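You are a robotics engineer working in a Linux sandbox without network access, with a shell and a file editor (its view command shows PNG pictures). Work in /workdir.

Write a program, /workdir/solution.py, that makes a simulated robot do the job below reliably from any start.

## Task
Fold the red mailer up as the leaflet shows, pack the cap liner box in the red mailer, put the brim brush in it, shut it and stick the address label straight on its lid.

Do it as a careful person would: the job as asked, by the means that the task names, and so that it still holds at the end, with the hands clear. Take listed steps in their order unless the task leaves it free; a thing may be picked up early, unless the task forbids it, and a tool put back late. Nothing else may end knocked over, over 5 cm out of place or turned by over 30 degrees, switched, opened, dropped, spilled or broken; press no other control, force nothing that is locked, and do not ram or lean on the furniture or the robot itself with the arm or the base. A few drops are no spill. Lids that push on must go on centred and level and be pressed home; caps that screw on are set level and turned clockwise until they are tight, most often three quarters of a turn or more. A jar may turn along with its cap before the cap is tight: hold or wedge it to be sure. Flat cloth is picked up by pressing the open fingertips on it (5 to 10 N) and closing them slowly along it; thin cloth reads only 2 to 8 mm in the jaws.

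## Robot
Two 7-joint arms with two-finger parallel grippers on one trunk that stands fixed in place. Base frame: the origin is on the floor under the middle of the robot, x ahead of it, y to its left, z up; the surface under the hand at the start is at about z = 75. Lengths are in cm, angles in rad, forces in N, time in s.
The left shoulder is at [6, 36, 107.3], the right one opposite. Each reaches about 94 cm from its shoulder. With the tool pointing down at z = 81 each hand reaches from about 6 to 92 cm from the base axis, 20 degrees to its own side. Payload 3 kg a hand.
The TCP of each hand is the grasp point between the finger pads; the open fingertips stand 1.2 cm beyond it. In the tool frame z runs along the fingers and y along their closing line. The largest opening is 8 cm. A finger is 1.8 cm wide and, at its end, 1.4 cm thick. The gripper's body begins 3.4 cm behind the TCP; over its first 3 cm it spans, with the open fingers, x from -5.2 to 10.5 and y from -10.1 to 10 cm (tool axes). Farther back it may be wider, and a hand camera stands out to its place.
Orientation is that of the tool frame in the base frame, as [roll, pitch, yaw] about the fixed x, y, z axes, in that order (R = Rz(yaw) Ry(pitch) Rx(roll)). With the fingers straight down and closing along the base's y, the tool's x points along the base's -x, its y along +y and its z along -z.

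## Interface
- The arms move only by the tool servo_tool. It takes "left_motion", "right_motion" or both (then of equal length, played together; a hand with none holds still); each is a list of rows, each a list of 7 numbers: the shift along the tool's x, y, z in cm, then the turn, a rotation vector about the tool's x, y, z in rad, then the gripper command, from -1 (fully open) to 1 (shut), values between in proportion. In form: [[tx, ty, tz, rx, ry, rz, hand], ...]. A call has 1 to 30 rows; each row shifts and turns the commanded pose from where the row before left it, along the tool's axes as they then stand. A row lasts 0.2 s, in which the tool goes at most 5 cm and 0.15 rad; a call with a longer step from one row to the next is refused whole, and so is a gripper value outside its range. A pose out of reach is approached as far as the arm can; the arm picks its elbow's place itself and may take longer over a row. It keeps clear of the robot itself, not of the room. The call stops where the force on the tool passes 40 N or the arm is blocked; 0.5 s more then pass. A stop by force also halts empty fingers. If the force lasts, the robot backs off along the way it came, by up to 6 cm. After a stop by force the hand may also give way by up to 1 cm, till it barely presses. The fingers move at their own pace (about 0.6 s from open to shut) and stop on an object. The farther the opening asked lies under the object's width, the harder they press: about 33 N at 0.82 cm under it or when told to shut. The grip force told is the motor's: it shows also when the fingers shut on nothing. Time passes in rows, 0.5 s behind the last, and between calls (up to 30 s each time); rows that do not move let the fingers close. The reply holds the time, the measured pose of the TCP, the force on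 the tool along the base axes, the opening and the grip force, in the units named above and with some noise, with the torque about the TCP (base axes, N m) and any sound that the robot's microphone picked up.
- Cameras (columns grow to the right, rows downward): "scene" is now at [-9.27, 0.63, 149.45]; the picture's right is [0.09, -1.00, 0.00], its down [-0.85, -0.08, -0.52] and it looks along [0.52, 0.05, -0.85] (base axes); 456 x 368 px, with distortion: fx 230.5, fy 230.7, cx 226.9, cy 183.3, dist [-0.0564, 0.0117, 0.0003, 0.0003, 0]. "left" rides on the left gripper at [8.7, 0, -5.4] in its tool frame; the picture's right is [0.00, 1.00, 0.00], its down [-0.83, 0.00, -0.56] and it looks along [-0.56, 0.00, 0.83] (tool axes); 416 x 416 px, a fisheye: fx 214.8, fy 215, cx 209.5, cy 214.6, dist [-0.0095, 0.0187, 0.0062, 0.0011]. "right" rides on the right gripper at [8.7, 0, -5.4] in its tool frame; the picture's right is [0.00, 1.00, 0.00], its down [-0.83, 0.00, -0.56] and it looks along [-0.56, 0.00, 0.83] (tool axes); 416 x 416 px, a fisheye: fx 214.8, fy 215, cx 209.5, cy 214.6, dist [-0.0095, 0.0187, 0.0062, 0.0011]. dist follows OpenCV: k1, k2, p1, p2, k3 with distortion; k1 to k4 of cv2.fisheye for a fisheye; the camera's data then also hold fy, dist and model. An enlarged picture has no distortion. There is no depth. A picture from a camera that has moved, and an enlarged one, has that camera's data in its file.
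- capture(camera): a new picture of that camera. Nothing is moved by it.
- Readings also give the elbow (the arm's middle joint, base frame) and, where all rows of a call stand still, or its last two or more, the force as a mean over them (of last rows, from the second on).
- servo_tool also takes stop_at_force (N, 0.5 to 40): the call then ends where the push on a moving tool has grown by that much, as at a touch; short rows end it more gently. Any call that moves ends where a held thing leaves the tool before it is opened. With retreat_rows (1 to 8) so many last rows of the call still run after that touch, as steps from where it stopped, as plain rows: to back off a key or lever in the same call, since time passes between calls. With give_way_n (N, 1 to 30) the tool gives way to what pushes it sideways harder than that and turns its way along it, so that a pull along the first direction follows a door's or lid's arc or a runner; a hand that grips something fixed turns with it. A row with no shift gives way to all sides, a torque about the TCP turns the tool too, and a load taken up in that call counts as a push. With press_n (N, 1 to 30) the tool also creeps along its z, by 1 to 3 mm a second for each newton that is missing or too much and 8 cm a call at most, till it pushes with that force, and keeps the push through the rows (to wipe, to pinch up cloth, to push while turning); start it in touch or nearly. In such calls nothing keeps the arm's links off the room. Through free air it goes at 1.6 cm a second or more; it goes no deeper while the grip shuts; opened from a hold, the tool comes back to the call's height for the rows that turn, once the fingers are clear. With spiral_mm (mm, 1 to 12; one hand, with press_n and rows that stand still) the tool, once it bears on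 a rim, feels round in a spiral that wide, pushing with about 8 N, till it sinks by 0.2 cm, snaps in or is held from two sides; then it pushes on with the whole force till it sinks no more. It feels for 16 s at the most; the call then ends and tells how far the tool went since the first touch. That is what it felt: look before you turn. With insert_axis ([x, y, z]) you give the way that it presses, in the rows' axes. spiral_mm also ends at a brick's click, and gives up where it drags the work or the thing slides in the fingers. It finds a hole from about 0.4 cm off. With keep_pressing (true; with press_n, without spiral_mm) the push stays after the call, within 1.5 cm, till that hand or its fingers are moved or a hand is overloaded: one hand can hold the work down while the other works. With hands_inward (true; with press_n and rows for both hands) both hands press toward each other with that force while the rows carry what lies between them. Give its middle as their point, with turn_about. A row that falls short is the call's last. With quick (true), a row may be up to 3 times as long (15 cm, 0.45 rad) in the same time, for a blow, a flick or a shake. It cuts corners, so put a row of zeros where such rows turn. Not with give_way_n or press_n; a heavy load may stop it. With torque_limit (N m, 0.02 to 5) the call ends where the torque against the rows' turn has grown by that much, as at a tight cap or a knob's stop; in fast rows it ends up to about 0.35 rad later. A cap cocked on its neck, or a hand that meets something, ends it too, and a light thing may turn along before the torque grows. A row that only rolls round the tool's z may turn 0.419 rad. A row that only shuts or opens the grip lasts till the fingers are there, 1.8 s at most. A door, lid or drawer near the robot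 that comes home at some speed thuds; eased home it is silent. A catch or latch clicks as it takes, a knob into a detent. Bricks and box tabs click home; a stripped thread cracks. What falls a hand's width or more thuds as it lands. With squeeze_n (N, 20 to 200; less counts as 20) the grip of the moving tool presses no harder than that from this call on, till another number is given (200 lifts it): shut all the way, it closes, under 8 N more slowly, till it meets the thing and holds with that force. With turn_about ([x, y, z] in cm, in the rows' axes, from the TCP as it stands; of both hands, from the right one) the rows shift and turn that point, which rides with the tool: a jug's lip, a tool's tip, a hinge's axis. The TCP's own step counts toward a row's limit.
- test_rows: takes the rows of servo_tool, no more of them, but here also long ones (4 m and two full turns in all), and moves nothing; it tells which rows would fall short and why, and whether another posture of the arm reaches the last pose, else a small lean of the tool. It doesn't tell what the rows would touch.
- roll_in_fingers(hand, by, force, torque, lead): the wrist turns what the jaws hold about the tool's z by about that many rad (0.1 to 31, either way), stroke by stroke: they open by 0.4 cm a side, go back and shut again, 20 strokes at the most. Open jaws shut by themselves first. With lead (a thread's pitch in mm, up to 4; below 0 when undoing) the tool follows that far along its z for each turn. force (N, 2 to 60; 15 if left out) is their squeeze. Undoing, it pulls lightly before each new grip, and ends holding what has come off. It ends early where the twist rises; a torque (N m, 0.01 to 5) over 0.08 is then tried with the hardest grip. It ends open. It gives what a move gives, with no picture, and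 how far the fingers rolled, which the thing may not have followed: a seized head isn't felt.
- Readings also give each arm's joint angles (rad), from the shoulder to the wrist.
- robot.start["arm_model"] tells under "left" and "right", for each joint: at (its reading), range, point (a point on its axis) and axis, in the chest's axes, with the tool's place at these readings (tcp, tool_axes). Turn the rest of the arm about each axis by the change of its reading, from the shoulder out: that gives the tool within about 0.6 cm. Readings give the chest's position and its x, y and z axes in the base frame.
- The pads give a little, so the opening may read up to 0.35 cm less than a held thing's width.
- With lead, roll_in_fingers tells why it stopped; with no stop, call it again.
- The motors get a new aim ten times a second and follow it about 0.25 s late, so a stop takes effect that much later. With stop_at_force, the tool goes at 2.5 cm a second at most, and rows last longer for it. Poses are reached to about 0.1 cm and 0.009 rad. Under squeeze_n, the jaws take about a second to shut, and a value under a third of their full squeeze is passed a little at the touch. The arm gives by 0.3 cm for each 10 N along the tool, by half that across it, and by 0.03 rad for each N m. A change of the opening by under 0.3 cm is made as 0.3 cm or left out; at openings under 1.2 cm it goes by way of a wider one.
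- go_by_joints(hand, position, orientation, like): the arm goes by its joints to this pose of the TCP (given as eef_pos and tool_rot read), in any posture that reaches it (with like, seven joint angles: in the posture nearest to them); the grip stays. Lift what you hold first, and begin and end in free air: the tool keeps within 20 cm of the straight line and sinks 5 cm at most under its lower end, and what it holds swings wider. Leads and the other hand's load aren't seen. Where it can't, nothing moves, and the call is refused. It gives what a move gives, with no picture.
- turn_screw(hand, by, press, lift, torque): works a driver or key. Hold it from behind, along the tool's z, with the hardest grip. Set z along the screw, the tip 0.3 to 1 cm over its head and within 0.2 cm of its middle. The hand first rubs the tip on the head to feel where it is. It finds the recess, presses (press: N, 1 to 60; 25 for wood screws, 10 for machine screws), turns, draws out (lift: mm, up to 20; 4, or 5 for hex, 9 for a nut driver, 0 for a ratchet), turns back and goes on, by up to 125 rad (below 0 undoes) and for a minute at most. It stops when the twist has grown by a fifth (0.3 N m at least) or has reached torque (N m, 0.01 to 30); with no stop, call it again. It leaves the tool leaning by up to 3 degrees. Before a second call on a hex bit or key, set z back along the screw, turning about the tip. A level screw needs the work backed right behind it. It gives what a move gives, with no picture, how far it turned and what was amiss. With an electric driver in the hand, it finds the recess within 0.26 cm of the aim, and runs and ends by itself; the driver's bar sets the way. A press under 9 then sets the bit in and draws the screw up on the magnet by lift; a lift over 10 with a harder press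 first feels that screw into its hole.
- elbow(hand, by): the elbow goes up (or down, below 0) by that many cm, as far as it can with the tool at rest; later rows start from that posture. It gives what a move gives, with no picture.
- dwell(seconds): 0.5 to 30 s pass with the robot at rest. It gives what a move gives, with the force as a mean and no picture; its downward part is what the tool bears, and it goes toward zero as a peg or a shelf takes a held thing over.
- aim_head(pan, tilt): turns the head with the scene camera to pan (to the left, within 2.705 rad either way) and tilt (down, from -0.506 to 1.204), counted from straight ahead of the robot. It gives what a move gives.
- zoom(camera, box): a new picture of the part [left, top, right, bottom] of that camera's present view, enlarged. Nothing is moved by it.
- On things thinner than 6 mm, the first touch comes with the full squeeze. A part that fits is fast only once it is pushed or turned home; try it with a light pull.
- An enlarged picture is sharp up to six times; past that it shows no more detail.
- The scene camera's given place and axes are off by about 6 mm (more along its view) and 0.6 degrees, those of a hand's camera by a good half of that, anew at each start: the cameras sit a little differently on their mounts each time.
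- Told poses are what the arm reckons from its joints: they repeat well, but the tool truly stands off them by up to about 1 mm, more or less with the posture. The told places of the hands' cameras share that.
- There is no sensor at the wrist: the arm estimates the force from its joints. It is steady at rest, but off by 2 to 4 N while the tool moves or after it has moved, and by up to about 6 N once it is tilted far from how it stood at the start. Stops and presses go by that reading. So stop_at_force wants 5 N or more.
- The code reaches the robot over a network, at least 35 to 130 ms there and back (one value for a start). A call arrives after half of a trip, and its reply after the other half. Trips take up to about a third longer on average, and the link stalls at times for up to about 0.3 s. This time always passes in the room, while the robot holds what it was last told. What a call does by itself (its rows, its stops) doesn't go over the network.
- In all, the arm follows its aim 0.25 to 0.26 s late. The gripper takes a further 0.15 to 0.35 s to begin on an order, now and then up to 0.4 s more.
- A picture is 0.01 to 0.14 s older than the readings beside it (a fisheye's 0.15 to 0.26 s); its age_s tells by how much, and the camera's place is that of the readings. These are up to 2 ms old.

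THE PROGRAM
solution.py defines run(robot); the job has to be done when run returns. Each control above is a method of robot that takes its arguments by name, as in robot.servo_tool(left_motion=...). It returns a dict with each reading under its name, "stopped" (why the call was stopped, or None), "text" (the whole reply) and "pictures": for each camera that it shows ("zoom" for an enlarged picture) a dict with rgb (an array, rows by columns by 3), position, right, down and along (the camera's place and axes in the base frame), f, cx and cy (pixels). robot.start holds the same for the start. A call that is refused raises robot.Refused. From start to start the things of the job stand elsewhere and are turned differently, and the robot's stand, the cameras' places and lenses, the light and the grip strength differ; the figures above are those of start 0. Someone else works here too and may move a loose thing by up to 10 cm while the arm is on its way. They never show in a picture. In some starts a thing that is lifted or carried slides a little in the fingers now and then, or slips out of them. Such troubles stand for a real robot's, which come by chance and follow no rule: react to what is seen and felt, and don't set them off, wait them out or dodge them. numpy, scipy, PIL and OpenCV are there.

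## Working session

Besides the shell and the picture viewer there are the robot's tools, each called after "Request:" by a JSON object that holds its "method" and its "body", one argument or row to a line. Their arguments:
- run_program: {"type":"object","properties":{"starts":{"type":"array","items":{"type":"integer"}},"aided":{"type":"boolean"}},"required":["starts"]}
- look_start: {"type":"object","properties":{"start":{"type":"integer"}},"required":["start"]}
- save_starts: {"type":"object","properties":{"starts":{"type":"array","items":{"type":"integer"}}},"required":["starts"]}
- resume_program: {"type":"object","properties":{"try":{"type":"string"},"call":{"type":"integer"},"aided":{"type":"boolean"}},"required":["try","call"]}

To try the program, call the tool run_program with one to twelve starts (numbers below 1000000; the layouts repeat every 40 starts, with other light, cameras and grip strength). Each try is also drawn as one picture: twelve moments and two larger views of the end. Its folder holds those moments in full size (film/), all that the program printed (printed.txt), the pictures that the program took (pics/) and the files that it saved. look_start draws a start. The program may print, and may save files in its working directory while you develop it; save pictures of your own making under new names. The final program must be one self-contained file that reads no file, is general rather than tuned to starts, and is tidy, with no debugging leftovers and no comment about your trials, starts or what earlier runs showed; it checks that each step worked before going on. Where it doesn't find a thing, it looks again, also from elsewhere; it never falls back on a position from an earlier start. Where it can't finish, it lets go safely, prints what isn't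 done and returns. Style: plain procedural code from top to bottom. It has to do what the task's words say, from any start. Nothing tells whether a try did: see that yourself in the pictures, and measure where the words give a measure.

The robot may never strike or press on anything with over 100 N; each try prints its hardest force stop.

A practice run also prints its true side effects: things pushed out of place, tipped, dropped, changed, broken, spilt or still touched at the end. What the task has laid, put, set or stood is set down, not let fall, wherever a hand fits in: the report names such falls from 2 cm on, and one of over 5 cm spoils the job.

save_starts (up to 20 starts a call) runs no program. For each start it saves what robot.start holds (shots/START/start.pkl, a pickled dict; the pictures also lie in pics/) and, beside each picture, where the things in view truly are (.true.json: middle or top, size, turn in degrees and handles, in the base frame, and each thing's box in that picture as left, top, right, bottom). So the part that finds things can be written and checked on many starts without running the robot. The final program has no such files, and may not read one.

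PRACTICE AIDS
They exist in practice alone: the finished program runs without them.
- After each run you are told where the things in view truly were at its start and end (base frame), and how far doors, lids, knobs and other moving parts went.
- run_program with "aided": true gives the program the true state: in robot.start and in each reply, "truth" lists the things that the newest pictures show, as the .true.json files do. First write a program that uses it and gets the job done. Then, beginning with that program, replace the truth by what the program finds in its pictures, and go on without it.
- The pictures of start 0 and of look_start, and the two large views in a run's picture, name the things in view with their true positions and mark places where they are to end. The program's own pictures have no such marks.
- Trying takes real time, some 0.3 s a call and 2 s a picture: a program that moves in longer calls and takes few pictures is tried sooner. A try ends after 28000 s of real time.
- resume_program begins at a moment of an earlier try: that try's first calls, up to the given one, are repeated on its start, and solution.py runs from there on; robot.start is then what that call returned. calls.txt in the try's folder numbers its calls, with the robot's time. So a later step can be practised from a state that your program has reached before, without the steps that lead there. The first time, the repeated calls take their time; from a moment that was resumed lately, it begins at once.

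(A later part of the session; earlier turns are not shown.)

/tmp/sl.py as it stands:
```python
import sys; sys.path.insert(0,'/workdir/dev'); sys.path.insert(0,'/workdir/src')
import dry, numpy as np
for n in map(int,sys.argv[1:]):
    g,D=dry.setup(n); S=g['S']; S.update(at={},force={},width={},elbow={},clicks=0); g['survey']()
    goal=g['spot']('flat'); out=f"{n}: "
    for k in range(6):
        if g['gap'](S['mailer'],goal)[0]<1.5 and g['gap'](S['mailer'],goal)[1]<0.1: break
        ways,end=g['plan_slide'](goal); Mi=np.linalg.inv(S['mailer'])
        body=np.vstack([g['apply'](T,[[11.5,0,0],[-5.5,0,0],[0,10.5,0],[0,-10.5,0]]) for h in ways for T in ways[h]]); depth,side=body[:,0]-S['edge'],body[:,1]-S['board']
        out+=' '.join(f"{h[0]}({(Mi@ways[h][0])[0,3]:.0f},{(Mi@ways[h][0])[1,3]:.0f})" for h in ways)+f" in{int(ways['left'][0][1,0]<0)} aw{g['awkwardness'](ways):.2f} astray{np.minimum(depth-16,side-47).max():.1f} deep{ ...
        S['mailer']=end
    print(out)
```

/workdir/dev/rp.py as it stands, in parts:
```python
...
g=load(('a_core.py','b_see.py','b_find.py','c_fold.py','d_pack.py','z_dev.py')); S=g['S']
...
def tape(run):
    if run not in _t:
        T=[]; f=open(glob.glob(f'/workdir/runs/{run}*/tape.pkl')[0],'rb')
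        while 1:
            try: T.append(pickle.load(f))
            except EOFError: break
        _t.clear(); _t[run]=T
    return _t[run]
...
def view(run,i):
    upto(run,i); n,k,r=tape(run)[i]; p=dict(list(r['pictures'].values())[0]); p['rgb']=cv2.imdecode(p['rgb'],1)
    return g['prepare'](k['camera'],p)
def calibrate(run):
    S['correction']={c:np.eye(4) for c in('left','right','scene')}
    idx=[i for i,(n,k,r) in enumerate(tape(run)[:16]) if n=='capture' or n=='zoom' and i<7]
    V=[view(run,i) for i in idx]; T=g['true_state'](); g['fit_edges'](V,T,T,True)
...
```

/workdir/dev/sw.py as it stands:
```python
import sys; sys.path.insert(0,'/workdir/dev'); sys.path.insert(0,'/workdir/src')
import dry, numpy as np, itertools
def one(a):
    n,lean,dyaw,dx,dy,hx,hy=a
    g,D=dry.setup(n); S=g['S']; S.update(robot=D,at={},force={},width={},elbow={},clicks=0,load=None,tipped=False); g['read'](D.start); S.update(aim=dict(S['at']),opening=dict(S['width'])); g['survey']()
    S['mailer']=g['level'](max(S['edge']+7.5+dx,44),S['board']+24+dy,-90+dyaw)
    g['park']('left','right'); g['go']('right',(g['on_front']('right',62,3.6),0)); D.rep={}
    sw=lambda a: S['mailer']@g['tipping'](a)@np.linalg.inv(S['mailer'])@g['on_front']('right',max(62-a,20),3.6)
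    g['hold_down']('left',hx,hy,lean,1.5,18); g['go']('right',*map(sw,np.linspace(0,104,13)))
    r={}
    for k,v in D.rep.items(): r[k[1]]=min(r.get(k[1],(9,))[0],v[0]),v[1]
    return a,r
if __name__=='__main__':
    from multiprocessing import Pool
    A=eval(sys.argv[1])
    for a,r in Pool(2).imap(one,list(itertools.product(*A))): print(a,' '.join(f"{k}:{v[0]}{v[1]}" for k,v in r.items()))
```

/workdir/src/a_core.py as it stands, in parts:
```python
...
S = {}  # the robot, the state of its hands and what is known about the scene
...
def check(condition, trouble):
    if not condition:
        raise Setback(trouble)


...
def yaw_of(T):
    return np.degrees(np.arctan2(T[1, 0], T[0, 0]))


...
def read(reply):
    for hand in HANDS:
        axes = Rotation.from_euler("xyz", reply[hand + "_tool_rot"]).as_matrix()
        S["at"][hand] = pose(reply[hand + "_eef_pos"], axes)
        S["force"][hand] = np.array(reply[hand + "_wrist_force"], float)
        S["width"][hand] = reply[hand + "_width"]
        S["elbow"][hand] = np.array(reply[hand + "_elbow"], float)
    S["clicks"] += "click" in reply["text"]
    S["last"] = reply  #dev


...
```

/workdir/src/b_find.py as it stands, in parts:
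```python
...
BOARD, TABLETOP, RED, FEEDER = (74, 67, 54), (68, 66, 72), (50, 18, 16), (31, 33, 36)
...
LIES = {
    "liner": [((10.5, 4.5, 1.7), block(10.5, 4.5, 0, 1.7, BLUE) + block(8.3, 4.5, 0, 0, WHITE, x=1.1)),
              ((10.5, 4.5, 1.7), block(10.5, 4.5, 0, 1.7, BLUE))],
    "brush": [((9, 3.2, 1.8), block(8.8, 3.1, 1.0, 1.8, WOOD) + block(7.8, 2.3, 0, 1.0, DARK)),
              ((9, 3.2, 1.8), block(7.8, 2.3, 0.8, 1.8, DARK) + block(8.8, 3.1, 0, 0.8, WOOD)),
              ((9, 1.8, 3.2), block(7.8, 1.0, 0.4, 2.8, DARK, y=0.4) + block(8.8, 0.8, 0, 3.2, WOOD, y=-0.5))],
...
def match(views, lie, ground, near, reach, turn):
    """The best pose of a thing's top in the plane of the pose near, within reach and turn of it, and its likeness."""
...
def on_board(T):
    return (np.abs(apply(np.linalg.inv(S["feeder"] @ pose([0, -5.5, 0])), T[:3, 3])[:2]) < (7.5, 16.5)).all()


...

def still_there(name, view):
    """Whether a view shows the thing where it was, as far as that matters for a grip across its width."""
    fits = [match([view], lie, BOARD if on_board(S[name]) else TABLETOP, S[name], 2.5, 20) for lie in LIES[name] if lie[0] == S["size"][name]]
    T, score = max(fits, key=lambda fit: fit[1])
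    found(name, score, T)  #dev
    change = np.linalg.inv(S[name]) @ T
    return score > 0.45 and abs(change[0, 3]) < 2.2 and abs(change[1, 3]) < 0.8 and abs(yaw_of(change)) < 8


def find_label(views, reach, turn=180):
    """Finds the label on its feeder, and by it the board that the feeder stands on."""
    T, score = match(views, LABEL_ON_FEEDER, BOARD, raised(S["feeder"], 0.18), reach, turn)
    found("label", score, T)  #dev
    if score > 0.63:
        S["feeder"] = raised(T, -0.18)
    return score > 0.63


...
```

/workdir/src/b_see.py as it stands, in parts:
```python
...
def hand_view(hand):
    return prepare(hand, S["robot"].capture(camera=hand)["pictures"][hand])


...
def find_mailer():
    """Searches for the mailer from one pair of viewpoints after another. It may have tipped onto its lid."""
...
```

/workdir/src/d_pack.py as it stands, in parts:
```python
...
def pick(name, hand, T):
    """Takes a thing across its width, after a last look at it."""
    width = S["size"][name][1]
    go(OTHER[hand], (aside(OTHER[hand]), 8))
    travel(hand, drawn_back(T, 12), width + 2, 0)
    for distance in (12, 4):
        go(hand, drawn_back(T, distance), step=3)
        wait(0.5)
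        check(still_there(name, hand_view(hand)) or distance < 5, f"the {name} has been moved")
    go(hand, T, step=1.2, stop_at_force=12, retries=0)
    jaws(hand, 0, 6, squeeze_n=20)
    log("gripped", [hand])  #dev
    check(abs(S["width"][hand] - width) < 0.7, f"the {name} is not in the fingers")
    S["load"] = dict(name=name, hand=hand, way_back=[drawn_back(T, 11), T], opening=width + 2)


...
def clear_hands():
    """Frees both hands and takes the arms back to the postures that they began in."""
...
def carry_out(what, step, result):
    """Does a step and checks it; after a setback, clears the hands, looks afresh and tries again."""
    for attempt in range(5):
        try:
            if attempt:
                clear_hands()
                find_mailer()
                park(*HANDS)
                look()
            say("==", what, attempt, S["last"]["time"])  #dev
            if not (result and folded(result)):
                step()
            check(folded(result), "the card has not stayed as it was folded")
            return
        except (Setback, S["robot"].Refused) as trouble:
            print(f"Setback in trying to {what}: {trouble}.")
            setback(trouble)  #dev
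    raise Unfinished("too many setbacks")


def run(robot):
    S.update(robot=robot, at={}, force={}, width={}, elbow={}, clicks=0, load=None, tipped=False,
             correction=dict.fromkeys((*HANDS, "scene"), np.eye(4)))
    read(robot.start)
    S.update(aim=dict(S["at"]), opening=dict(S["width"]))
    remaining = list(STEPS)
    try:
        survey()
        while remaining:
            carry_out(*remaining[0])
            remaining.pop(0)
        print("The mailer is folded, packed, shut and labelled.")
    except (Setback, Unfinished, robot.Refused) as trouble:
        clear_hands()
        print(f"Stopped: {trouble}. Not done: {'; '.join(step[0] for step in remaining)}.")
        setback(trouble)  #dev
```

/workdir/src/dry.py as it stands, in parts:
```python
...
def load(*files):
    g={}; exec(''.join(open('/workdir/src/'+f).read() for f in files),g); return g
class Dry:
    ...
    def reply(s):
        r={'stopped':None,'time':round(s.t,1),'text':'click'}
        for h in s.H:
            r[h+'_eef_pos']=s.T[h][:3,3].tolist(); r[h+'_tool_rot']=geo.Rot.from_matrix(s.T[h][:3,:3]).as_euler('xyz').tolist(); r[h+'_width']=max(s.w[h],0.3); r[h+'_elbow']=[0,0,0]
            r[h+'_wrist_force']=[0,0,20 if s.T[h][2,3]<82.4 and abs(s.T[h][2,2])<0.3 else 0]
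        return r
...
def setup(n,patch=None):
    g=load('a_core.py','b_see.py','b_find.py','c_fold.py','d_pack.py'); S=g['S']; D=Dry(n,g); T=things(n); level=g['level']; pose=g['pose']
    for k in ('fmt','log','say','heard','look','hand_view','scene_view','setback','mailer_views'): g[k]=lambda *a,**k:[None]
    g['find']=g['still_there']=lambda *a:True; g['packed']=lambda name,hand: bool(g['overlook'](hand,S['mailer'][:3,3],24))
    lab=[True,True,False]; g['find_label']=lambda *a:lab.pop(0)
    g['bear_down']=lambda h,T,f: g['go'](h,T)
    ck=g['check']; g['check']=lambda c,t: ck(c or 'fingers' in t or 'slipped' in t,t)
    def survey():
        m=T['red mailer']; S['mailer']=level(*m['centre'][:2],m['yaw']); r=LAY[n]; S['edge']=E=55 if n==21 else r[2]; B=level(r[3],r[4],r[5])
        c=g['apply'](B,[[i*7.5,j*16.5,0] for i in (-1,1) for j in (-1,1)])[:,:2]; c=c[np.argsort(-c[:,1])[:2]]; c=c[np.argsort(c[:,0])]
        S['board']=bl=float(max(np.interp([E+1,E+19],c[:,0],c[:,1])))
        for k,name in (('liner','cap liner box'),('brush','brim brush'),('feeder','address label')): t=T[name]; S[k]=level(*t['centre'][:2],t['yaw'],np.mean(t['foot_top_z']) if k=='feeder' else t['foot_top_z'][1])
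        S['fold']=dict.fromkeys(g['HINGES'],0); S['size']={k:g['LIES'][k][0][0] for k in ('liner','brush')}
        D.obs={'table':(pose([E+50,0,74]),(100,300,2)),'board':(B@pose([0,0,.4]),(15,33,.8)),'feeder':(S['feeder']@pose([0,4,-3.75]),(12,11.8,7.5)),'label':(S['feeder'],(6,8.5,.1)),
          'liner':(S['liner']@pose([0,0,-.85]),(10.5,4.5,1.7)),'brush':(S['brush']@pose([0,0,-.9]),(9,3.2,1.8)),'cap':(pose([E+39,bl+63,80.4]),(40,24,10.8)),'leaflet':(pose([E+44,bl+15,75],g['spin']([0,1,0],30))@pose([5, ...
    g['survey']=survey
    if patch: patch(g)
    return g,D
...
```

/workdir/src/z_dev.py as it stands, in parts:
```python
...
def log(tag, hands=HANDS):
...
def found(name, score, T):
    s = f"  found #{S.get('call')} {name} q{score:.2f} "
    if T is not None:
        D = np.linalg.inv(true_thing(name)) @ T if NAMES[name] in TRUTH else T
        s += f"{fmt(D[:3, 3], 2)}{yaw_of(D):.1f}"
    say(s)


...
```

```bash
cd /workdir; cat > dev/moves.py <<'E'
"""moves of things while no hand is near them"""
import pickle,sys,glob,numpy as np
for p in sorted(sum([glob.glob(f'/workdir/runs/{a}*/tape.pkl') for a in sys.argv[1:]],[])):
    f=open(p,'rb'); last={}; out=[]; i=-1; was=None
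    while 1:
        try: n,k,r=pickle.load(f)
        except Exception: break
        i+=1
        if 'left_eef_pos' not in r: continue
        H=np.array([r['left_eef_pos'],r['right_eef_pos']]); W=[r['left_width'],r['right_width']]
        for t in r.get('truth') or []:
            if t['name'] not in('red mailer','cap liner box','brim brush','address label'): continue
            c=np.array(t['centre'])
            if t['name'] in last:
                c0,y0,H0=last[t['name']]; d=np.linalg.norm((c-c0)[:2])
                low=min(H[:,2].min(),H0[:,2].min())-c[2]; near=min(np.linalg.norm(H-c,axis=1).min(),np.linalg.norm(H0-c0,axis=1).min())
                if d>1 and (low>9 if t['name']=='red mailer' else near>6) and abs(c[2]-c0[2])<0.3: out.append(f"#{i} {t['name'][:8]} {np.round(c-c0,1)[:2]} {t['yaw']-y0:.0f}")
            last[t['name']]=(c,t['yaw'],H)
    print(p.split('/')[-2],i,'; '.join(out[:5]))
E
python dev/moves.py 08 | cut -c1-200
```

```text
080_start13 162 
080_start33 142 
080_start36 154 
081_start33 156 
082_start33 142 
083_start45 473 
083_start46 515 #345 red mail [-1.2 10.9] 17
083_start61 97 
083_start79 482 
084_start46 447 #344 red mail [0.1 9.2] 18; #404 red mail [-9.5 16.3] 1
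084_start53 460 #317 cap line [-0.5 -4.6] -1
084_start61 280 
084_start79 452 
085_start101 453 
085_start42 518 
085_start51 211 
085_start68 496 
085_start73 423 
085_start76 488 #331 brim bru [-4.5  0.1] 1; #332 brim bru [-4.6  0.1] -2
085_start86 468 
085_start93 423 
```

```bash
cd /workdir; cat > dev/v21.py <<'E'
from rp import *
import re,sys
g['say']=lambda *a:None
for run in sys.argv[1:]:
    calibrate(run); out=run+': '
    for l in open(glob.glob(f'/workdir/runs/{run}*/log.txt')[0]):
        m=re.match(r'  found #(\d+) (liner|brush) q(\S+)',l)
        if not m: continue
        i=int(m[1]); name=m[2]; v=view(run,i)
        P=g['true_thing'](name); hz=v['frame'][2,3]-P[2,3]
        if hz>22: continue
        t=time.time(); lie=g['LIES'][name][0]
        T,s=g['match']([v],lie,g['BOARD'],P,7,20); D=np.linalg.inv(P)@T
        T2,s2=g['match']([v],lie,g['BOARD'],g['pose']([0,0,0])@P@g['pose']([4,0,0]),7,20); D2=np.linalg.inv(P)@T2
        out+=f"{name[0]}{hz:.0f} {s:.2f}[{D[0,3]:.1f},{D[1,3]:.1f}]{g['yaw_of'](D):.0f}/{D2[0,3]:.1f} "
    print(out,f"{time.time()-t:.1f}s")
E
cd dev; (python v21.py 085_start101 085_start42 085_start68 085_start73 084_start53 & python v21.py 085_start76 085_start86 085_start93 084_start79 083_start45; wait)
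```

```text
085_start76: l14 0.61[-0.0,-0.1]1/-0.0 l6 0.58[-0.3,0.2]6/-0.3 b17 0.83[-0.3,-0.1]1/-0.3 b9 0.77[-0.2,0.1]0/-0.2 b17 0.82[-0.3,-0.2]1/-0.3 b10 0.76[-0.5,-0.1]0/-0.5 b18 0.83[-0.2,-0.2]1/-0.2 b10 0.78[-0.4,-0.1]1/-0.4  0.3s
085_start86: l14 0.58[-0.1,-0.1]2/-0.1 l6 0.59[-0.4,0.4]8/-0.4 b17 0.84[-0.3,-0.2]1/-0.3 b9 0.78[-0.7,-0.3]1/-0.7  0.5s
085_start93: l14 0.65[-0.0,0.1]-0/-0.0 l7 0.61[0.2,0.1]-0/0.2 b18 0.83[-0.0,0.1]0/-0.0 b10 0.73[0.2,0.2]2/0.2  0.3s
084_start79:  1.3s
083_start45:  2.5s
085_start101: l14 0.78[0.1,0.2]1/0.1 l7 0.78[-0.0,0.2]1/0.0 b18 0.86[0.2,0.1]1/0.2 b10 0.81[0.2,0.2]1/0.2  0.4s
085_start42: l14 0.76[-0.0,0.1]-0/-0.0 l7 0.85[-0.1,0.5]7/-0.1 b18 0.88[0.1,0.0]-0/0.1 b10 0.84[0.1,-0.0]-0/0.1  0.5s
085_start68: l13 0.65[-0.2,-0.1]-2/-0.2 l6 0.52[-0.2,0.2]-6/-0.2 b17 0.86[0.1,-0.1]-0/0.1 b9 0.82[-0.1,-0.1]-0/-0.1  0.4s
085_start73: l14 0.60[-0.2,0.1]0/-0.2 l7 0.49[-0.1,-0.0]0/-0.1 b17 0.86[-0.1,0.0]1/-0.1 b9 0.84[-0.2,-0.0]1/-0.2  0.5s
084_start53:  1.4s
```

```bash
cd /workdir; python - <<'E'
p='src/b_find.py'; s=open(p).read()
a=s.index("def still_there"); b=s.index("def find_label")
s=s[:a]+'''def still_there(name, view, if_unseen):
    """Whether a view shows the thing where it was, as far as that matters for a grip across its width."""
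    fits = [match([view], lie, BOARD if on_board(S[name]) else TABLETOP, S[name], 7, 20) for lie in LIES[name] if lie[0] == S["size"][name]]
    T, score = max(fits, key=lambda fit: fit[1])
    found(name, score, T)  #dev
    change = np.linalg.inv(S[name]) @ T
    return abs(change[0, 3]) < 1.6 and abs(change[1, 3]) < 0.9 and abs(yaw_of(change)) < 12 if score > 0.45 else if_unseen


'''+s[b:]
open(p,'w').write(s)
p='src/d_pack.py'; s=open(p).read()
s=s.replace('''check(still_there(name, hand_view(hand)) or distance < 5, f"the {name} has been moved")''','''check(still_there(name, hand_view(hand), if_unseen=distance < 5), f"the {name} has been moved")''')
s=s.replace('''check(abs(S["width"][hand] - width) < 0.7,''','''check(abs(S["width"][hand] - width) < 1.0,''')
s=s.replace('''            if attempt:
                clear_hands()
                find_mailer()
''','''            if attempt or max(map(abs, S["shoulder turn"].values())) > 1.5:
                clear_hands()
                find_mailer()
''')
open(p,'w').write(s)
p='src/a_core.py'; s=open(p).read()
s=s.replace('''        S["elbow"][hand] = np''','''        S["shoulder turn"][hand] = reply[hand + "_joint angles"][0]
        S["elbow"][hand] = np''')
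open(p,'w').write(s)
E
sed -i 's/shoulder turn/swivel/' src/a_core.py src/d_pack.py; sed -i 's/elbow={}, clicks=0/elbow={}, swivel={}, clicks=0/' src/d_pack.py; sed -i 's/elbow={},clicks/elbow={},swivel={},clicks/' src/dry.py dev/rp.py dev/sw.py /tmp/sl.py; sed -i "s/r\[h+'_elbow'\]=\[0,0,0\]/r[h+'_elbow']=[0,0,0]; r[h+'_joint angles']=s.q[h]/; s/g\['find'\]=g\['still_there'\]=lambda \*a:True/g['find']=g['still_there']=lambda *a,**k:True/" src/dry.py; python src/dry.py 11 | cut -c1-100 | head -5; grep -n -A14 "^def carry_out" src/d_pack.py
```

```text
lift_front near 1 11:1.5(5, 1)
swing_base near 1 11:-0.4(5, 4)
crease_back near 1 11:1.7(5, 5)
fold_ears near 1 11:2.1(5, 5)
roll_side near 1 11:0.5(5, 5)
265:def carry_out(what, step, result):
266-    """Does a step and checks it; after a setback, clears the hands, looks afresh and tries again."""
267-    for attempt in range(5):
268-        try:
269-            if attempt or max(map(abs, S["swivel"].values())) > 1.5:
270-                clear_hands()
271-                find_mailer()
272-                park(*HANDS)
273-                look()
274-            say("==", what, attempt, S["last"]["time"])  #dev
275-            if not (result and folded(result)):
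276-                step()
277-            check(folded(result), "the card has not stayed as it was folded")
278-            return
279-        except (Setback, S["robot"].Refused) as trouble:
```

```bash
cd /workdir/src; ./mk
```

```text
(no output)
```

Request:
{"method": "run_program", "body": {
  "starts": [91,82,69,70,72,75,55,47,58,40,50,67],
  "aided": true
}}

```text
start 91: the program ran to its end; ended at 932 s after 596 calls; force stops 6, the hardest at 49 N; side effects: none; picture: runs/086_start91/film.png
truly, at the start (base frame, cm): red mailer middle [62.9, 29.5, 75.1], turned -119.0 degrees; cap liner box middle [68.7, -4.0, 76.6], turned -85.0 degrees; red mailer inside top [63.3, 29.3, 75.3], turned -119.0 degrees; brim brush middle [61.3, -4.7, 76.7], turned -85.0 degrees; address label middle [79.7, -3.1, 83.3], turned -85.0 degrees; red mailer front wall middle [56.0, 33.3, 75.1], turned to 0.0 degrees (shut 90.0, open 0.0); red mailer left front ear middle [61.0, 42.1, 75.1], turned to -0.0 degrees (shut 90.0, open 0.0); red mailer left outer wall middle [68.4, 39.5, 75.1], turned to -0.0 degrees (shut 90.0, open 0.0); red mailer right front ear middle [51.2, 24.3, 75.1], turned to -0.0 degrees (shut 90.0, open 0.0); red mailer left wall top middle [70.0, 42.4, 75.1], turned to -0.0 degrees (shut 90.0, open 0.0); red mailer back wall middle [69.9, 25.6, 75.1], turned to -0.0 degrees (shut 90.0, open 0.0); red mailer right outer wall middle [57.4, 19.5, 75.1], turned to -0.0 degrees (shut 90.0, open 0.0); red mailer left back ear middle [74.6, 34.6, 75.1], turned to 0.0 degrees (shut 90.0, open 0.0); red mailer left inner wall middle [71.6, 45.3, 75.1], turned to -0.0 degrees (shut 90.0, open 0.0); parcel board middle [74.2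, -3.5, 75.4], turned -85.0 degrees; red mailer right wall top middle [55.8, 16.5, 75.1], turned to -0.0 degrees (shut 90.0, open 0.0)
truly, at the end (base frame, cm): address label middle [58.0, 27.9, 81.2], turned -90.0 degrees; red mailer left wall top middle [58.0, 38.5, 81.2], turned to 92.1 degrees (shut 90.0, open 0.0); red mailer right wall top middle [57.9, 22.5, 81.2], turned to 94.7 degrees (shut 90.0, open 0.0); red mailer right front ear middle [55.1, 22.5, 78.1], turned to 89.4 degrees (shut 90.0, open 0.0); red mailer left outer wall middle [58.0, 38.9, 78.2], turned to 89.6 degrees (shut 90.0, open 0.0); red mailer right outer wall middle [57.9, 22.2, 78.2], turned to 89.6 degrees (shut 90.0, open 0.0); red mailer right lid wing middle [58.1, 23.4, 78.8], turned to 91.5 degrees (shut 90.0, open 0.0); red mailer left inner wall middle [58.0, 38.2, 78.3], turned to 87.3 degrees (shut 90.0, open 0.0); red mailer right inner wall middle [57.9, 22.9, 78.2], turned to 84.6 degrees (shut 90.0, open 0.0); red mailer lid middle [58.0, 30.5, 81.0], turned to 91.5 degrees (shut 90.0, open 0.0); red mailer front wall middle [53.0, 30.5, 78.2], turned to 89.2 degrees (shut 90.0, open 0.0); red mailer tuck flap middle [53.3, 30.5, 78.1], turned to 88.1 degrees (shut 90.0, open 0.0); red mailer back wall middle [62.8, 30.5, 78.2], turned to 91.2 degrees (shut 90.0, open 0.0); parcel board middle [74.2, -3.5, 75.4], turned -85.0 degrees; label feeder middle [83.8, -2.7, 79.5], turned -85.0 degrees; box lid middle [86.3, 65.8, 85.0], turned -88.0 degrees
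truly, parts that move: red mailer front wall turns from 90 (shut) to 0 (open) degrees: 0 at the start, 0 to 145.6 on the way, 89.2 at the end; red mailer left front ear turns from 90 (shut) to 0 (open) degrees: -0 at the start, -20.3 to 149.1 on the way, 89.4 at the end; red mailer left outer wall turns from 90 (shut) to 0 (open) degrees: -0 at the start, -0 to 90.4 on the way, 89.6 at the end; red mailer right front ear turns from 90 (shut) to 0 (open) degrees: -0 at the start, -20.3 to 149.3 on the way, 89.4 at the end; red mailer left wall top turns from 90 (shut) to 0 (open) degrees: -0 at the start, -3.3 to 123.1 on the way, 92.1 at the end; red mailer back wall turns from 90 (shut) to 0 (open) degrees: -0 at the start, -1.4 to 151.5 on the way, 91.2 at the end; red mailer right outer wall turns from 90 (shut) to 0 (open) degrees: -0 at the start, -0.2 to 90.4 on the way, 89.6 at the end; red mailer left back ear turns from 90 (shut) to 0 (open) degrees: 0 at the start, -37.9 to 148.9 on the way, 89.4 at the end
Setback in trying to roll the left wall over its ears: stopped in row 1 (left hand): the held thing left the tool; the commanded pose is now the measured one.
Setback in trying to roll the left wall over its ears: the left wall has not clicked.
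Setback in trying to roll the left wall over its ears: stopped in row 4 (left hand): the force on the tool passed its limit at 49 N (the readings are from after the stop); the commanded pose is now the measured one.
The mailer is folded, packed, shut and labelled.

start 82: the program ran to its end; ended at 707 s after 443 calls; force stops 0; side effects: none; picture: runs/086_start82/film.png
truly, at the start (base frame, cm): red mailer middle [63.2, 31.0, 75.1], turned -79.0 degrees; cap liner box middle [62.2, -3.2, 76.6], turned -84.0 degrees; red mailer inside top [63.6, 31.1, 75.3], turned -79.0 degrees; brim brush middle [54.8, -4.0, 76.7], turned -84.0 degrees; address label middle [73.2, -1.9, 83.3], turned -84.0 degrees; red mailer left front ear middle [53.6, 39.4, 75.1], turned to -0.0 degrees (shut 90.0, open 0.0); red mailer front wall middle [55.4, 29.4, 75.1], turned to 0.0 degrees (shut 90.0, open 0.0); red mailer left outer wall middle [61.0, 42.2, 75.1], turned to -0.0 degrees (shut 90.0, open 0.0); red mailer left wall top middle [60.3, 45.5, 75.1], turned to -0.0 degrees (shut 90.0, open 0.0); red mailer left inner wall middle [59.6, 48.7, 75.1], turned to -0.0 degrees (shut 90.0, open 0.0); red mailer left back ear middle [68.9, 42.4, 75.1], turned to 0.0 degrees (shut 90.0, open 0.0); red mailer right front ear middle [57.5, 19.5, 75.1], turned to -0.0 degrees (shut 90.0, open 0.0); red mailer back wall middle [71.0, 32.5, 75.1], turned to -0.0 degrees (shut 90.0, open 0.0); red mailer right outer wall middle [65.4, 19.8, 75.1], turned to -0.0 degrees (shut 90.0, open 0.0); parcel board middle [67.7, -2.6, 75.4], turned -84.0 degrees; label feeder middle [77.2, -1.5, 79.5], turned -84.0 degrees
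truly, at the end (base frame, cm): address label middle [52.9, 28.5, 81.2], turned -89.0 degrees; red mailer right wall top middle [52.8, 23.1, 81.2], turned to 94.7 degrees (shut 90.0, open 0.0); red mailer left wall top middle [52.6, 39.1, 81.2], turned to 90.5 degrees (shut 90.0, open 0.0); red mailer right outer wall middle [52.8, 22.7, 78.2], turned to 89.6 degrees (shut 90.0, open 0.0); red mailer left outer wall middle [52.6, 39.4, 78.2], turned to 89.5 degrees (shut 90.0, open 0.0); red mailer right lid wing middle [53.0, 23.9, 78.8], turned to 91.3 degrees (shut 90.0, open 0.0); red mailer left lid wing middle [52.8, 38.3, 78.8], turned to 90.4 degrees (shut 90.0, open 0.0); red mailer right inner wall middle [52.8, 23.4, 78.2], turned to 84.6 degrees (shut 90.0, open 0.0); red mailer left inner wall middle [52.6, 38.7, 78.3], turned to 88.8 degrees (shut 90.0, open 0.0); red mailer lid middle [52.7, 31.1, 81.0], turned to 91.5 degrees (shut 90.0, open 0.0); red mailer front wall middle [47.8, 31.0, 78.2], turned to 89.2 degrees (shut 90.0, open 0.0); red mailer tuck flap middle [48.1, 31.0, 78.1], turned to 88.1 degrees (shut 90.0, open 0.0); red mailer back wall middle [57.5, 31.1, 78.2], turned to 91.3 degrees (shut 90.0, open 0.0); parcel board middle [67.7, -2.6, 75.4], turned -84.0 degrees; label feeder middle [77.3, -1.5, 79.5], turned -84.0 degrees; box lid middle [81.3, 65.8, 85.0], turned -88.0 degrees
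truly, parts that move: red mailer left front ear turns from 90 (shut) to 0 (open) degrees: -0 at the start, -21.2 to 147 on the way, 89.4 at the end; red mailer front wall turns from 90 (shut) to 0 (open) degrees: 0 at the start, 0 to 145.9 on the way, 89.2 at the end; red mailer left outer wall turns from 90 (shut) to 0 (open) degrees: -0 at the start, -0.4 to 90.5 on the way, 89.5 at the end; red mailer left wall top turns from 90 (shut) to 0 (open) degrees: -0 at the start, -0 to 96.4 on the way, 90.5 at the end; red mailer left inner wall turns from 90 (shut) to 0 (open) degrees: -0 at the start, -0 to 111.4 on the way, 88.8 at the end; red mailer left back ear turns from 90 (shut) to 0 (open) degrees: 0 at the start, -41.7 to 148 on the way, 89.4 at the end; red mailer right front ear turns from 90 (shut) to 0 (open) degrees: -0 at the start, -21.2 to 153.7 on the way, 89.4 at the end; red mailer back wall turns from 90 (shut) to 0 (open) degrees: -0 at the start, -1.2 to 152.6 on the way, 91.3 at the end
The mailer is folded, packed, shut and labelled.

start 69: the program ran to its end; ended at 692 s after 440 calls; force stops 0; side effects: none; picture: runs/086_start69/film.png
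truly, at the start (base frame, cm): red mailer middle [56.1, 30.8, 75.1], turned -79.0 degrees; cap liner box middle [55.4, -5.1, 76.6], turned -79.0 degrees; red mailer inside top [56.5, 30.9, 75.3], turned -79.0 degrees; brim brush middle [48.1, -6.5, 76.7], turned -79.0 degrees; address label middle [66.3, -2.9, 83.3], turned -79.0 degrees; label feeder middle [70.3, -2.1, 79.5], turned -79.0 degrees; parcel board middle [60.8, -4.0, 75.4], turned -79.0 degrees; cap brush middle [70.9, -27.8, 76.6], turned -62.0 degrees; red mailer left front ear middle [46.6, 39.4, 75.1], turned to -0.0 degrees (shut 90.0, open 0.0); red mailer front wall middle [48.3, 29.4, 75.1], turned to 0.0 degrees (shut 90.0, open 0.0); red mailer left outer wall middle [54.0, 42.0, 75.1], turned to -0.0 degrees (shut 90.0, open 0.0); red mailer left wall top middle [53.4, 45.4, 75.1], turned to -0.0 degrees (shut 90.0, open 0.0); red mailer left inner wall middle [52.8, 48.6, 75.1], turned to -0.0 degrees (shut 90.0, open 0.0); red mailer left back ear middle [61.9, 42.2, 75.1], turned to 0.0 degrees (shut 90.0, open 0.0); red mailer right front ear middle [50.3, 19.4, 75.1], turned to -0.0 degrees (shut 90.0, open 0.0); red mailer back wall middle [64.0, 32.3, 75.1], turned to -0.0 degrees (shut 90.0, open 0.0)
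truly, at the end (base frame, cm): address label middle [50.4, 27.3, 81.2], turned -88.0 degrees; red mailer left wall top middle [50.2, 38.0, 81.2], turned to 90.7 degrees (shut 90.0, open 0.0); red mailer right wall top middle [50.5, 21.9, 81.2], turned to 94.7 degrees (shut 90.0, open 0.0); red mailer left outer wall middle [50.2, 38.3, 78.2], turned to 89.5 degrees (shut 90.0, open 0.0); red mailer right outer wall middle [50.6, 21.6, 78.2], turned to 89.6 degrees (shut 90.0, open 0.0); red mailer right lid wing middle [50.7, 22.8, 78.8], turned to 91.8 degrees (shut 90.0, open 0.0); red mailer left inner wall middle [50.2, 37.6, 78.3], turned to 88.7 degrees (shut 90.0, open 0.0); red mailer right inner wall middle [50.5, 22.3, 78.2], turned to 84.6 degrees (shut 90.0, open 0.0); red mailer lid middle [50.4, 29.9, 81.0], turned to 91.5 degrees (shut 90.0, open 0.0); red mailer front wall middle [45.4, 29.8, 78.2], turned to 89.2 degrees (shut 90.0, open 0.0); red mailer tuck flap middle [45.7, 29.8, 78.1], turned to 88.1 degrees (shut 90.0, open 0.0); red mailer back wall middle [55.2, 30.0, 78.2], turned to 91.3 degrees (shut 90.0, open 0.0); parcel board middle [60.8, -4.0, 75.4], turned -79.0 degrees; label feeder middle [70.2, -2.1, 79.5], turned -79.0 degrees; box lid middle [76.3, 65.8, 85.0], turned -88.0 degrees; baseball cap middle [77.2, 66.4, 79.9], its own corners [[62.3, 72.9, 76.5], [63.3, 58.0, 76.3], [84.3, 58.8, 76.5], [90.0, 75.7, 81.2]], 68% lying open
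truly, parts that move: red mailer left front ear turns from 90 (shut) to 0 (open) degrees: -0 at the start, -25 to 150.4 on the way, 89.4 at the end; red mailer front wall turns from 90 (shut) to 0 (open) degrees: 0 at the start, 0 to 147.3 on the way, 89.2 at the end; red mailer left outer wall turns from 90 (shut) to 0 (open) degrees: -0 at the start, -0 to 90.4 on the way, 89.5 at the end; red mailer left wall top turns from 90 (shut) to 0 (open) degrees: -0 at the start, -0 to 96.1 on the way, 90.7 at the end; red mailer left inner wall turns from 90 (shut) to 0 (open) degrees: -0 at the start, -0 to 109.2 on the way, 88.7 at the end; red mailer left back ear turns from 90 (shut) to 0 (open) degrees: 0 at the start, -43.2 to 147.7 on the way, 89.4 at the end; red mailer right front ear turns from 90 (shut) to 0 (open) degrees: -0 at the start, -25 to 153.3 on the way, 89.4 at the end; red mailer back wall turns from 90 (shut) to 0 (open) degrees: -0 at the start, -0 to 153 on the way, 91.3 at the end
The mailer is folded, packed, shut and labelled.

start 70: the program ran to its end; ended at 703 s after 459 calls; force stops 0; side effects: none; picture: runs/086_start70/film.png
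truly, at the start (base frame, cm): red mailer middle [56.1, 10.9, 75.1], turned -75.0 degrees; cap liner box middle [53.2, -22.1, 76.6], turned -80.0 degrees; red mailer inside top [56.5, 11.0, 75.3], turned -75.0 degrees; brim brush middle [45.8, -23.3, 76.7], turned -80.0 degrees; address label middle [64.1, -20.2, 83.3], turned -80.0 degrees; label feeder middle [68.1, -19.6, 79.5], turned -80.0 degrees; parcel board middle [58.6, -21.2, 75.4], turned -80.0 degrees; cap brush middle [65.9, -42.8, 76.6], turned -62.0 degrees; red mailer left back ear middle [61.0, 22.7, 75.1], turned to 0.0 degrees (shut 90.0, open 0.0); red mailer right inner wall middle [60.7, -6.6, 75.1], turned to -0.0 degrees (shut 90.0, open 0.0); red mailer left lid wing middle [68.9, 24.0, 75.1], turned to 0.0 degrees (shut 90.0, open 0.0); red mailer back wall middle [63.8, 12.9, 75.1], turned to -0.0 degrees (shut 90.0, open 0.0); red mailer lid middle [71.3, 14.9, 75.1], turned to -0.0 degrees (shut 90.0, open 0.0); red mailer left outer wall middle [53.2, 21.9, 75.1], turned to -0.0 degrees (shut 90.0, open 0.0); red mailer left wall top middle [52.3, 25.2, 75.1], turned to -0.0 degrees (shut 90.0, open 0.0); sponge middle [84.0, -48.5, 76.6]
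truly, at the end (base frame, cm): red mailer middle [50.8, 12.8, 75.1], turned -88.0 degrees; address label middle [51.1, 10.1, 81.2], turned -87.0 degrees; red mailer left wall top middle [50.5, 20.8, 81.3], turned to 89.2 degrees (shut 90.0, open 0.0); red mailer right wall top middle [51.1, 4.8, 81.3], turned to 84.3 degrees (shut 90.0, open 0.0); red mailer left outer wall middle [50.5, 21.1, 78.2], turned to 89.5 degrees (shut 90.0, open 0.0); red mailer right front ear middle [48.3, 4.7, 78.1], turned to 89.4 degrees (shut 90.0, open 0.0); red mailer left inner wall middle [50.5, 20.4, 78.3], turned to 90.2 degrees (shut 90.0, open 0.0); red mailer right outer wall middle [51.1, 4.5, 78.2], turned to 89.6 degrees (shut 90.0, open 0.0); red mailer right lid wing middle [51.2, 5.6, 78.8], turned to 90.4 degrees (shut 90.0, open 0.0); red mailer right inner wall middle [51.1, 5.2, 78.4], turned to 94.9 degrees (shut 90.0, open 0.0); red mailer lid middle [50.8, 12.8, 81.0], turned to 91.5 degrees (shut 90.0, open 0.0); red mailer front wall middle [45.9, 12.6, 78.2], turned to 89.2 degrees (shut 90.0, open 0.0); red mailer tuck flap middle [46.2, 12.6, 78.1], turned to 88.1 degrees (shut 90.0, open 0.0); red mailer back wall middle [55.6, 13.0, 78.2], turned to 91.2 degrees (shut 90.0, open 0.0); parcel board middle [58.8, -21.1, 75.4], turned -80.0 degrees; label feeder middle [68.3, -19.5, 79.5], turned -80.0 degrees
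truly, parts that move: red mailer left back ear turns from 90 (shut) to 0 (open) degrees: 0 at the start, -49 to 146.7 on the way, 89.4 at the end; red mailer right inner wall turns from 90 (shut) to 0 (open) degrees: -0 at the start, -0 to 109.5 on the way, 94.9 at the end; red mailer left lid wing turns from 90 (shut) to 0 (open) degrees: 0 at the start, 0 to 156.7 on the way, 90.8 at the end; red mailer back wall turns from 90 (shut) to 0 (open) degrees: -0 at the start, -0 to 154.6 on the way, 91.2 at the end; red mailer lid turns from 90 (shut) to 0 (open) degrees: -0 at the start, -76.9 to 91.5 on the way, 91.5 at the end; red mailer left outer wall turns from 90 (shut) to 0 (open) degrees: -0 at the start, -0 to 90.4 on the way, 89.5 at the end; red mailer left wall top turns from 90 (shut) to 0 (open) degrees: -0 at the start, -0 to 97.7 on the way, 89.2 at the end; red mailer left inner wall turns from 90 (shut) to 0 (open) degrees: -0 at the start, -0 to 109.4 on the way, 90.2 at the end
The mailer is folded, packed, shut and labelled.

start 72: the program ran to its end; ended at 698 s after 451 calls; force stops 1, the hardest at 40 N; side effects: none; picture: runs/086_start72/film.png
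truly, at the start (base frame, cm): red mailer middle [57.0, 14.2, 75.1], turned -156.0 degrees; cap liner box middle [56.9, -22.0, 76.6], turned -72.0 degrees; red mailer inside top [57.2, 13.8, 75.3], turned -156.0 degrees; brim brush middle [49.8, -24.3, 76.7], turned -72.0 degrees; address label middle [67.4, -18.7, 83.3], turned -72.0 degrees; parcel board middle [62.1, -20.4, 75.4], turned -72.0 degrees; red mailer front wall middle [53.8, 21.4, 75.1], turned to 0.0 degrees (shut 90.0, open 0.0); red mailer left front ear middle [63.1, 25.5, 75.1], turned to -0.0 degrees (shut 90.0, open 0.0); red mailer left outer wall middle [67.4, 18.9, 75.1], turned to -0.0 degrees (shut 90.0, open 0.0); label feeder middle [71.3, -17.4, 79.5], turned -72.0 degrees; red mailer left wall top middle [70.5, 20.3, 75.1], turned to -0.0 degrees (shut 90.0, open 0.0); cap brush middle [70.9, -42.8, 76.6], turned -62.0 degrees; red mailer left back ear middle [69.5, 11.2, 75.1], turned to 0.0 degrees (shut 90.0, open 0.0); red mailer back wall middle [60.3, 6.9, 75.1], turned to -0.0 degrees (shut 90.0, open 0.0); red mailer left inner wall middle [73.5, 21.6, 75.1], turned to -0.0 degrees (shut 90.0, open 0.0); red mailer right front ear middle [44.6, 17.1, 75.1], turned to -0.0 degrees (shut 90.0, open 0.0)
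truly, at the end (base frame, cm): address label middle [51.2, 10.7, 81.2], turned -89.0 degrees; red mailer right wall top middle [51.0, 5.3, 81.2], turned to 94.7 degrees (shut 90.0, open 0.0); red mailer left wall top middle [50.9, 21.4, 81.3], turned to 89.9 degrees (shut 90.0, open 0.0); red mailer right front ear middle [48.2, 5.3, 78.1], turned to 89.4 degrees (shut 90.0, open 0.0); red mailer right outer wall middle [51.0, 5.0, 78.2], turned to 89.6 degrees (shut 90.0, open 0.0); red mailer left outer wall middle [50.9, 21.7, 78.2], turned to 89.5 degrees (shut 90.0, open 0.0); red mailer right lid wing middle [51.2, 6.2, 78.8], turned to 90.9 degrees (shut 90.0, open 0.0); red mailer right inner wall middle [51.0, 5.7, 78.2], turned to 84.6 degrees (shut 90.0, open 0.0); red mailer left inner wall middle [50.9, 21.0, 78.3], turned to 89.5 degrees (shut 90.0, open 0.0); red mailer lid middle [51.0, 13.4, 81.0], turned to 91.5 degrees (shut 90.0, open 0.0); red mailer front wall middle [46.0, 13.3, 78.2], turned to 89.2 degrees (shut 90.0, open 0.0); red mailer tuck flap middle [46.3, 13.3, 78.1], turned to 88.1 degrees (shut 90.0, open 0.0); red mailer back wall middle [55.8, 13.4, 78.2], turned to 91.2 degrees (shut 90.0, open 0.0); parcel board middle [62.2, -20.3, 75.4], turned -72.0 degrees; label feeder middle [71.3, -17.4, 79.5], turned -72.0 degrees; box lid middle [76.3, 50.8, 85.0], turned -88.0 degrees
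truly, parts that move: red mailer front wall turns from 90 (shut) to 0 (open) degrees: 0 at the start, 0 to 142.7 on the way, 89.2 at the end; red mailer left front ear turns from 90 (shut) to 0 (open) degrees: -0 at the start, -12.9 to 148 on the way, 89.4 at the end; red mailer left outer wall turns from 90 (shut) to 0 (open) degrees: -0 at the start, -0 to 90.4 on the way, 89.5 at the end; red mailer left wall top turns from 90 (shut) to 0 (open) degrees: -0 at the start, -0.2 to 96 on the way, 89.9 at the end; red mailer left back ear turns from 90 (shut) to 0 (open) degrees: 0 at the start, -45 to 144.3 on the way, 89.4 at the end; red mailer back wall turns from 90 (shut) to 0 (open) degrees: -0 at the start, -0.1 to 153.5 on the way, 91.2 at the end; red mailer left inner wall turns from 90 (shut) to 0 (open) degrees: -0 at the start, -0 to 108.8 on the way, 89.5 at the end; red mailer right front ear turns from 90 (shut) to 0 (open) degrees: -0 at the start, -12.9 to 153.6 on the way, 89.4 at the end
The mailer is folded, packed, shut and labelled.

start 75: the program ran to its end; ended at 788 s after 494 calls; force stops 2, the hardest at 40 N; side effects: none; picture: runs/086_start75/film.png
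truly, at the start (base frame, cm): red mailer middle [62.6, 17.8, 75.1], turned -126.0 degrees; cap liner box middle [57.7, -15.9, 76.6], turned -89.0 degrees; red mailer inside top [63.0, 17.6, 75.3], turned -126.0 degrees; brim brush middle [50.2, -15.9, 76.7], turned -89.0 degrees; address label middle [68.7, -15.8, 83.3], turned -89.0 degrees; parcel board middle [63.1, -15.8, 75.4], turned -89.0 degrees; label feeder middle [72.7, -15.7, 79.5], turned -89.0 degrees; red mailer right front ear middle [50.4, 14.1, 75.1], turned to -0.0 degrees (shut 90.0, open 0.0); red mailer front wall middle [56.2, 22.4, 75.1], turned to 0.0 degrees (shut 90.0, open 0.0); red mailer right outer wall middle [56.0, 8.6, 75.1], turned to -0.0 degrees (shut 90.0, open 0.0); red mailer right wall top middle [54.0, 5.8, 75.1], turned to -0.0 degrees (shut 90.0, open 0.0); red mailer left front ear middle [62.2, 30.6, 75.1], turned to -0.0 degrees (shut 90.0, open 0.0); red mailer right inner wall middle [52.1, 3.1, 75.1], turned to -0.0 degrees (shut 90.0, open 0.0); red mailer right back ear middle [63.1, 5.0, 75.1], turned to 0.0 degrees (shut 90.0, open 0.0); red mailer left outer wall middle [69.3, 27.1, 75.1], turned to -0.0 degrees (shut 90.0, open 0.0); red mailer back wall middle [69.1, 13.2, 75.1], turned to -0.0 degrees (shut 90.0, open 0.0)
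truly, at the end (base frame, cm): address label middle [52.5, 15.8, 81.2], turned -89.0 degrees; red mailer left wall top middle [52.5, 26.6, 81.3], turned to 90.0 degrees (shut 90.0, open 0.0); red mailer right wall top middle [52.5, 10.5, 81.2], turned to 94.8 degrees (shut 90.0, open 0.0); red mailer right front ear middle [49.7, 10.5, 78.1], turned to 89.4 degrees (shut 90.0, open 0.0); red mailer left outer wall middle [52.5, 26.9, 78.2], turned to 89.5 degrees (shut 90.0, open 0.0); red mailer right outer wall middle [52.5, 10.2, 78.2], turned to 89.6 degrees (shut 90.0, open 0.0); red mailer right lid wing middle [52.7, 11.4, 78.8], turned to 91.0 degrees (shut 90.0, open 0.0); red mailer left inner wall middle [52.5, 26.2, 78.3], turned to 89.3 degrees (shut 90.0, open 0.0); red mailer right inner wall middle [52.5, 10.9, 78.2], turned to 84.5 degrees (shut 90.0, open 0.0); red mailer lid middle [52.6, 18.6, 81.0], turned to 91.5 degrees (shut 90.0, open 0.0); red mailer front wall middle [47.6, 18.6, 78.2], turned to 89.2 degrees (shut 90.0, open 0.0); red mailer tuck flap middle [47.9, 18.6, 78.1], turned to 88.1 degrees (shut 90.0, open 0.0); red mailer back wall middle [57.4, 18.6, 78.2], turned to 91.2 degrees (shut 90.0, open 0.0); parcel board middle [63.1, -15.8, 75.4], turned -89.0 degrees; label feeder middle [72.7, -15.7, 79.5], turned -89.0 degrees; box lid middle [81.3, 50.8, 85.0], turned -88.0 degrees
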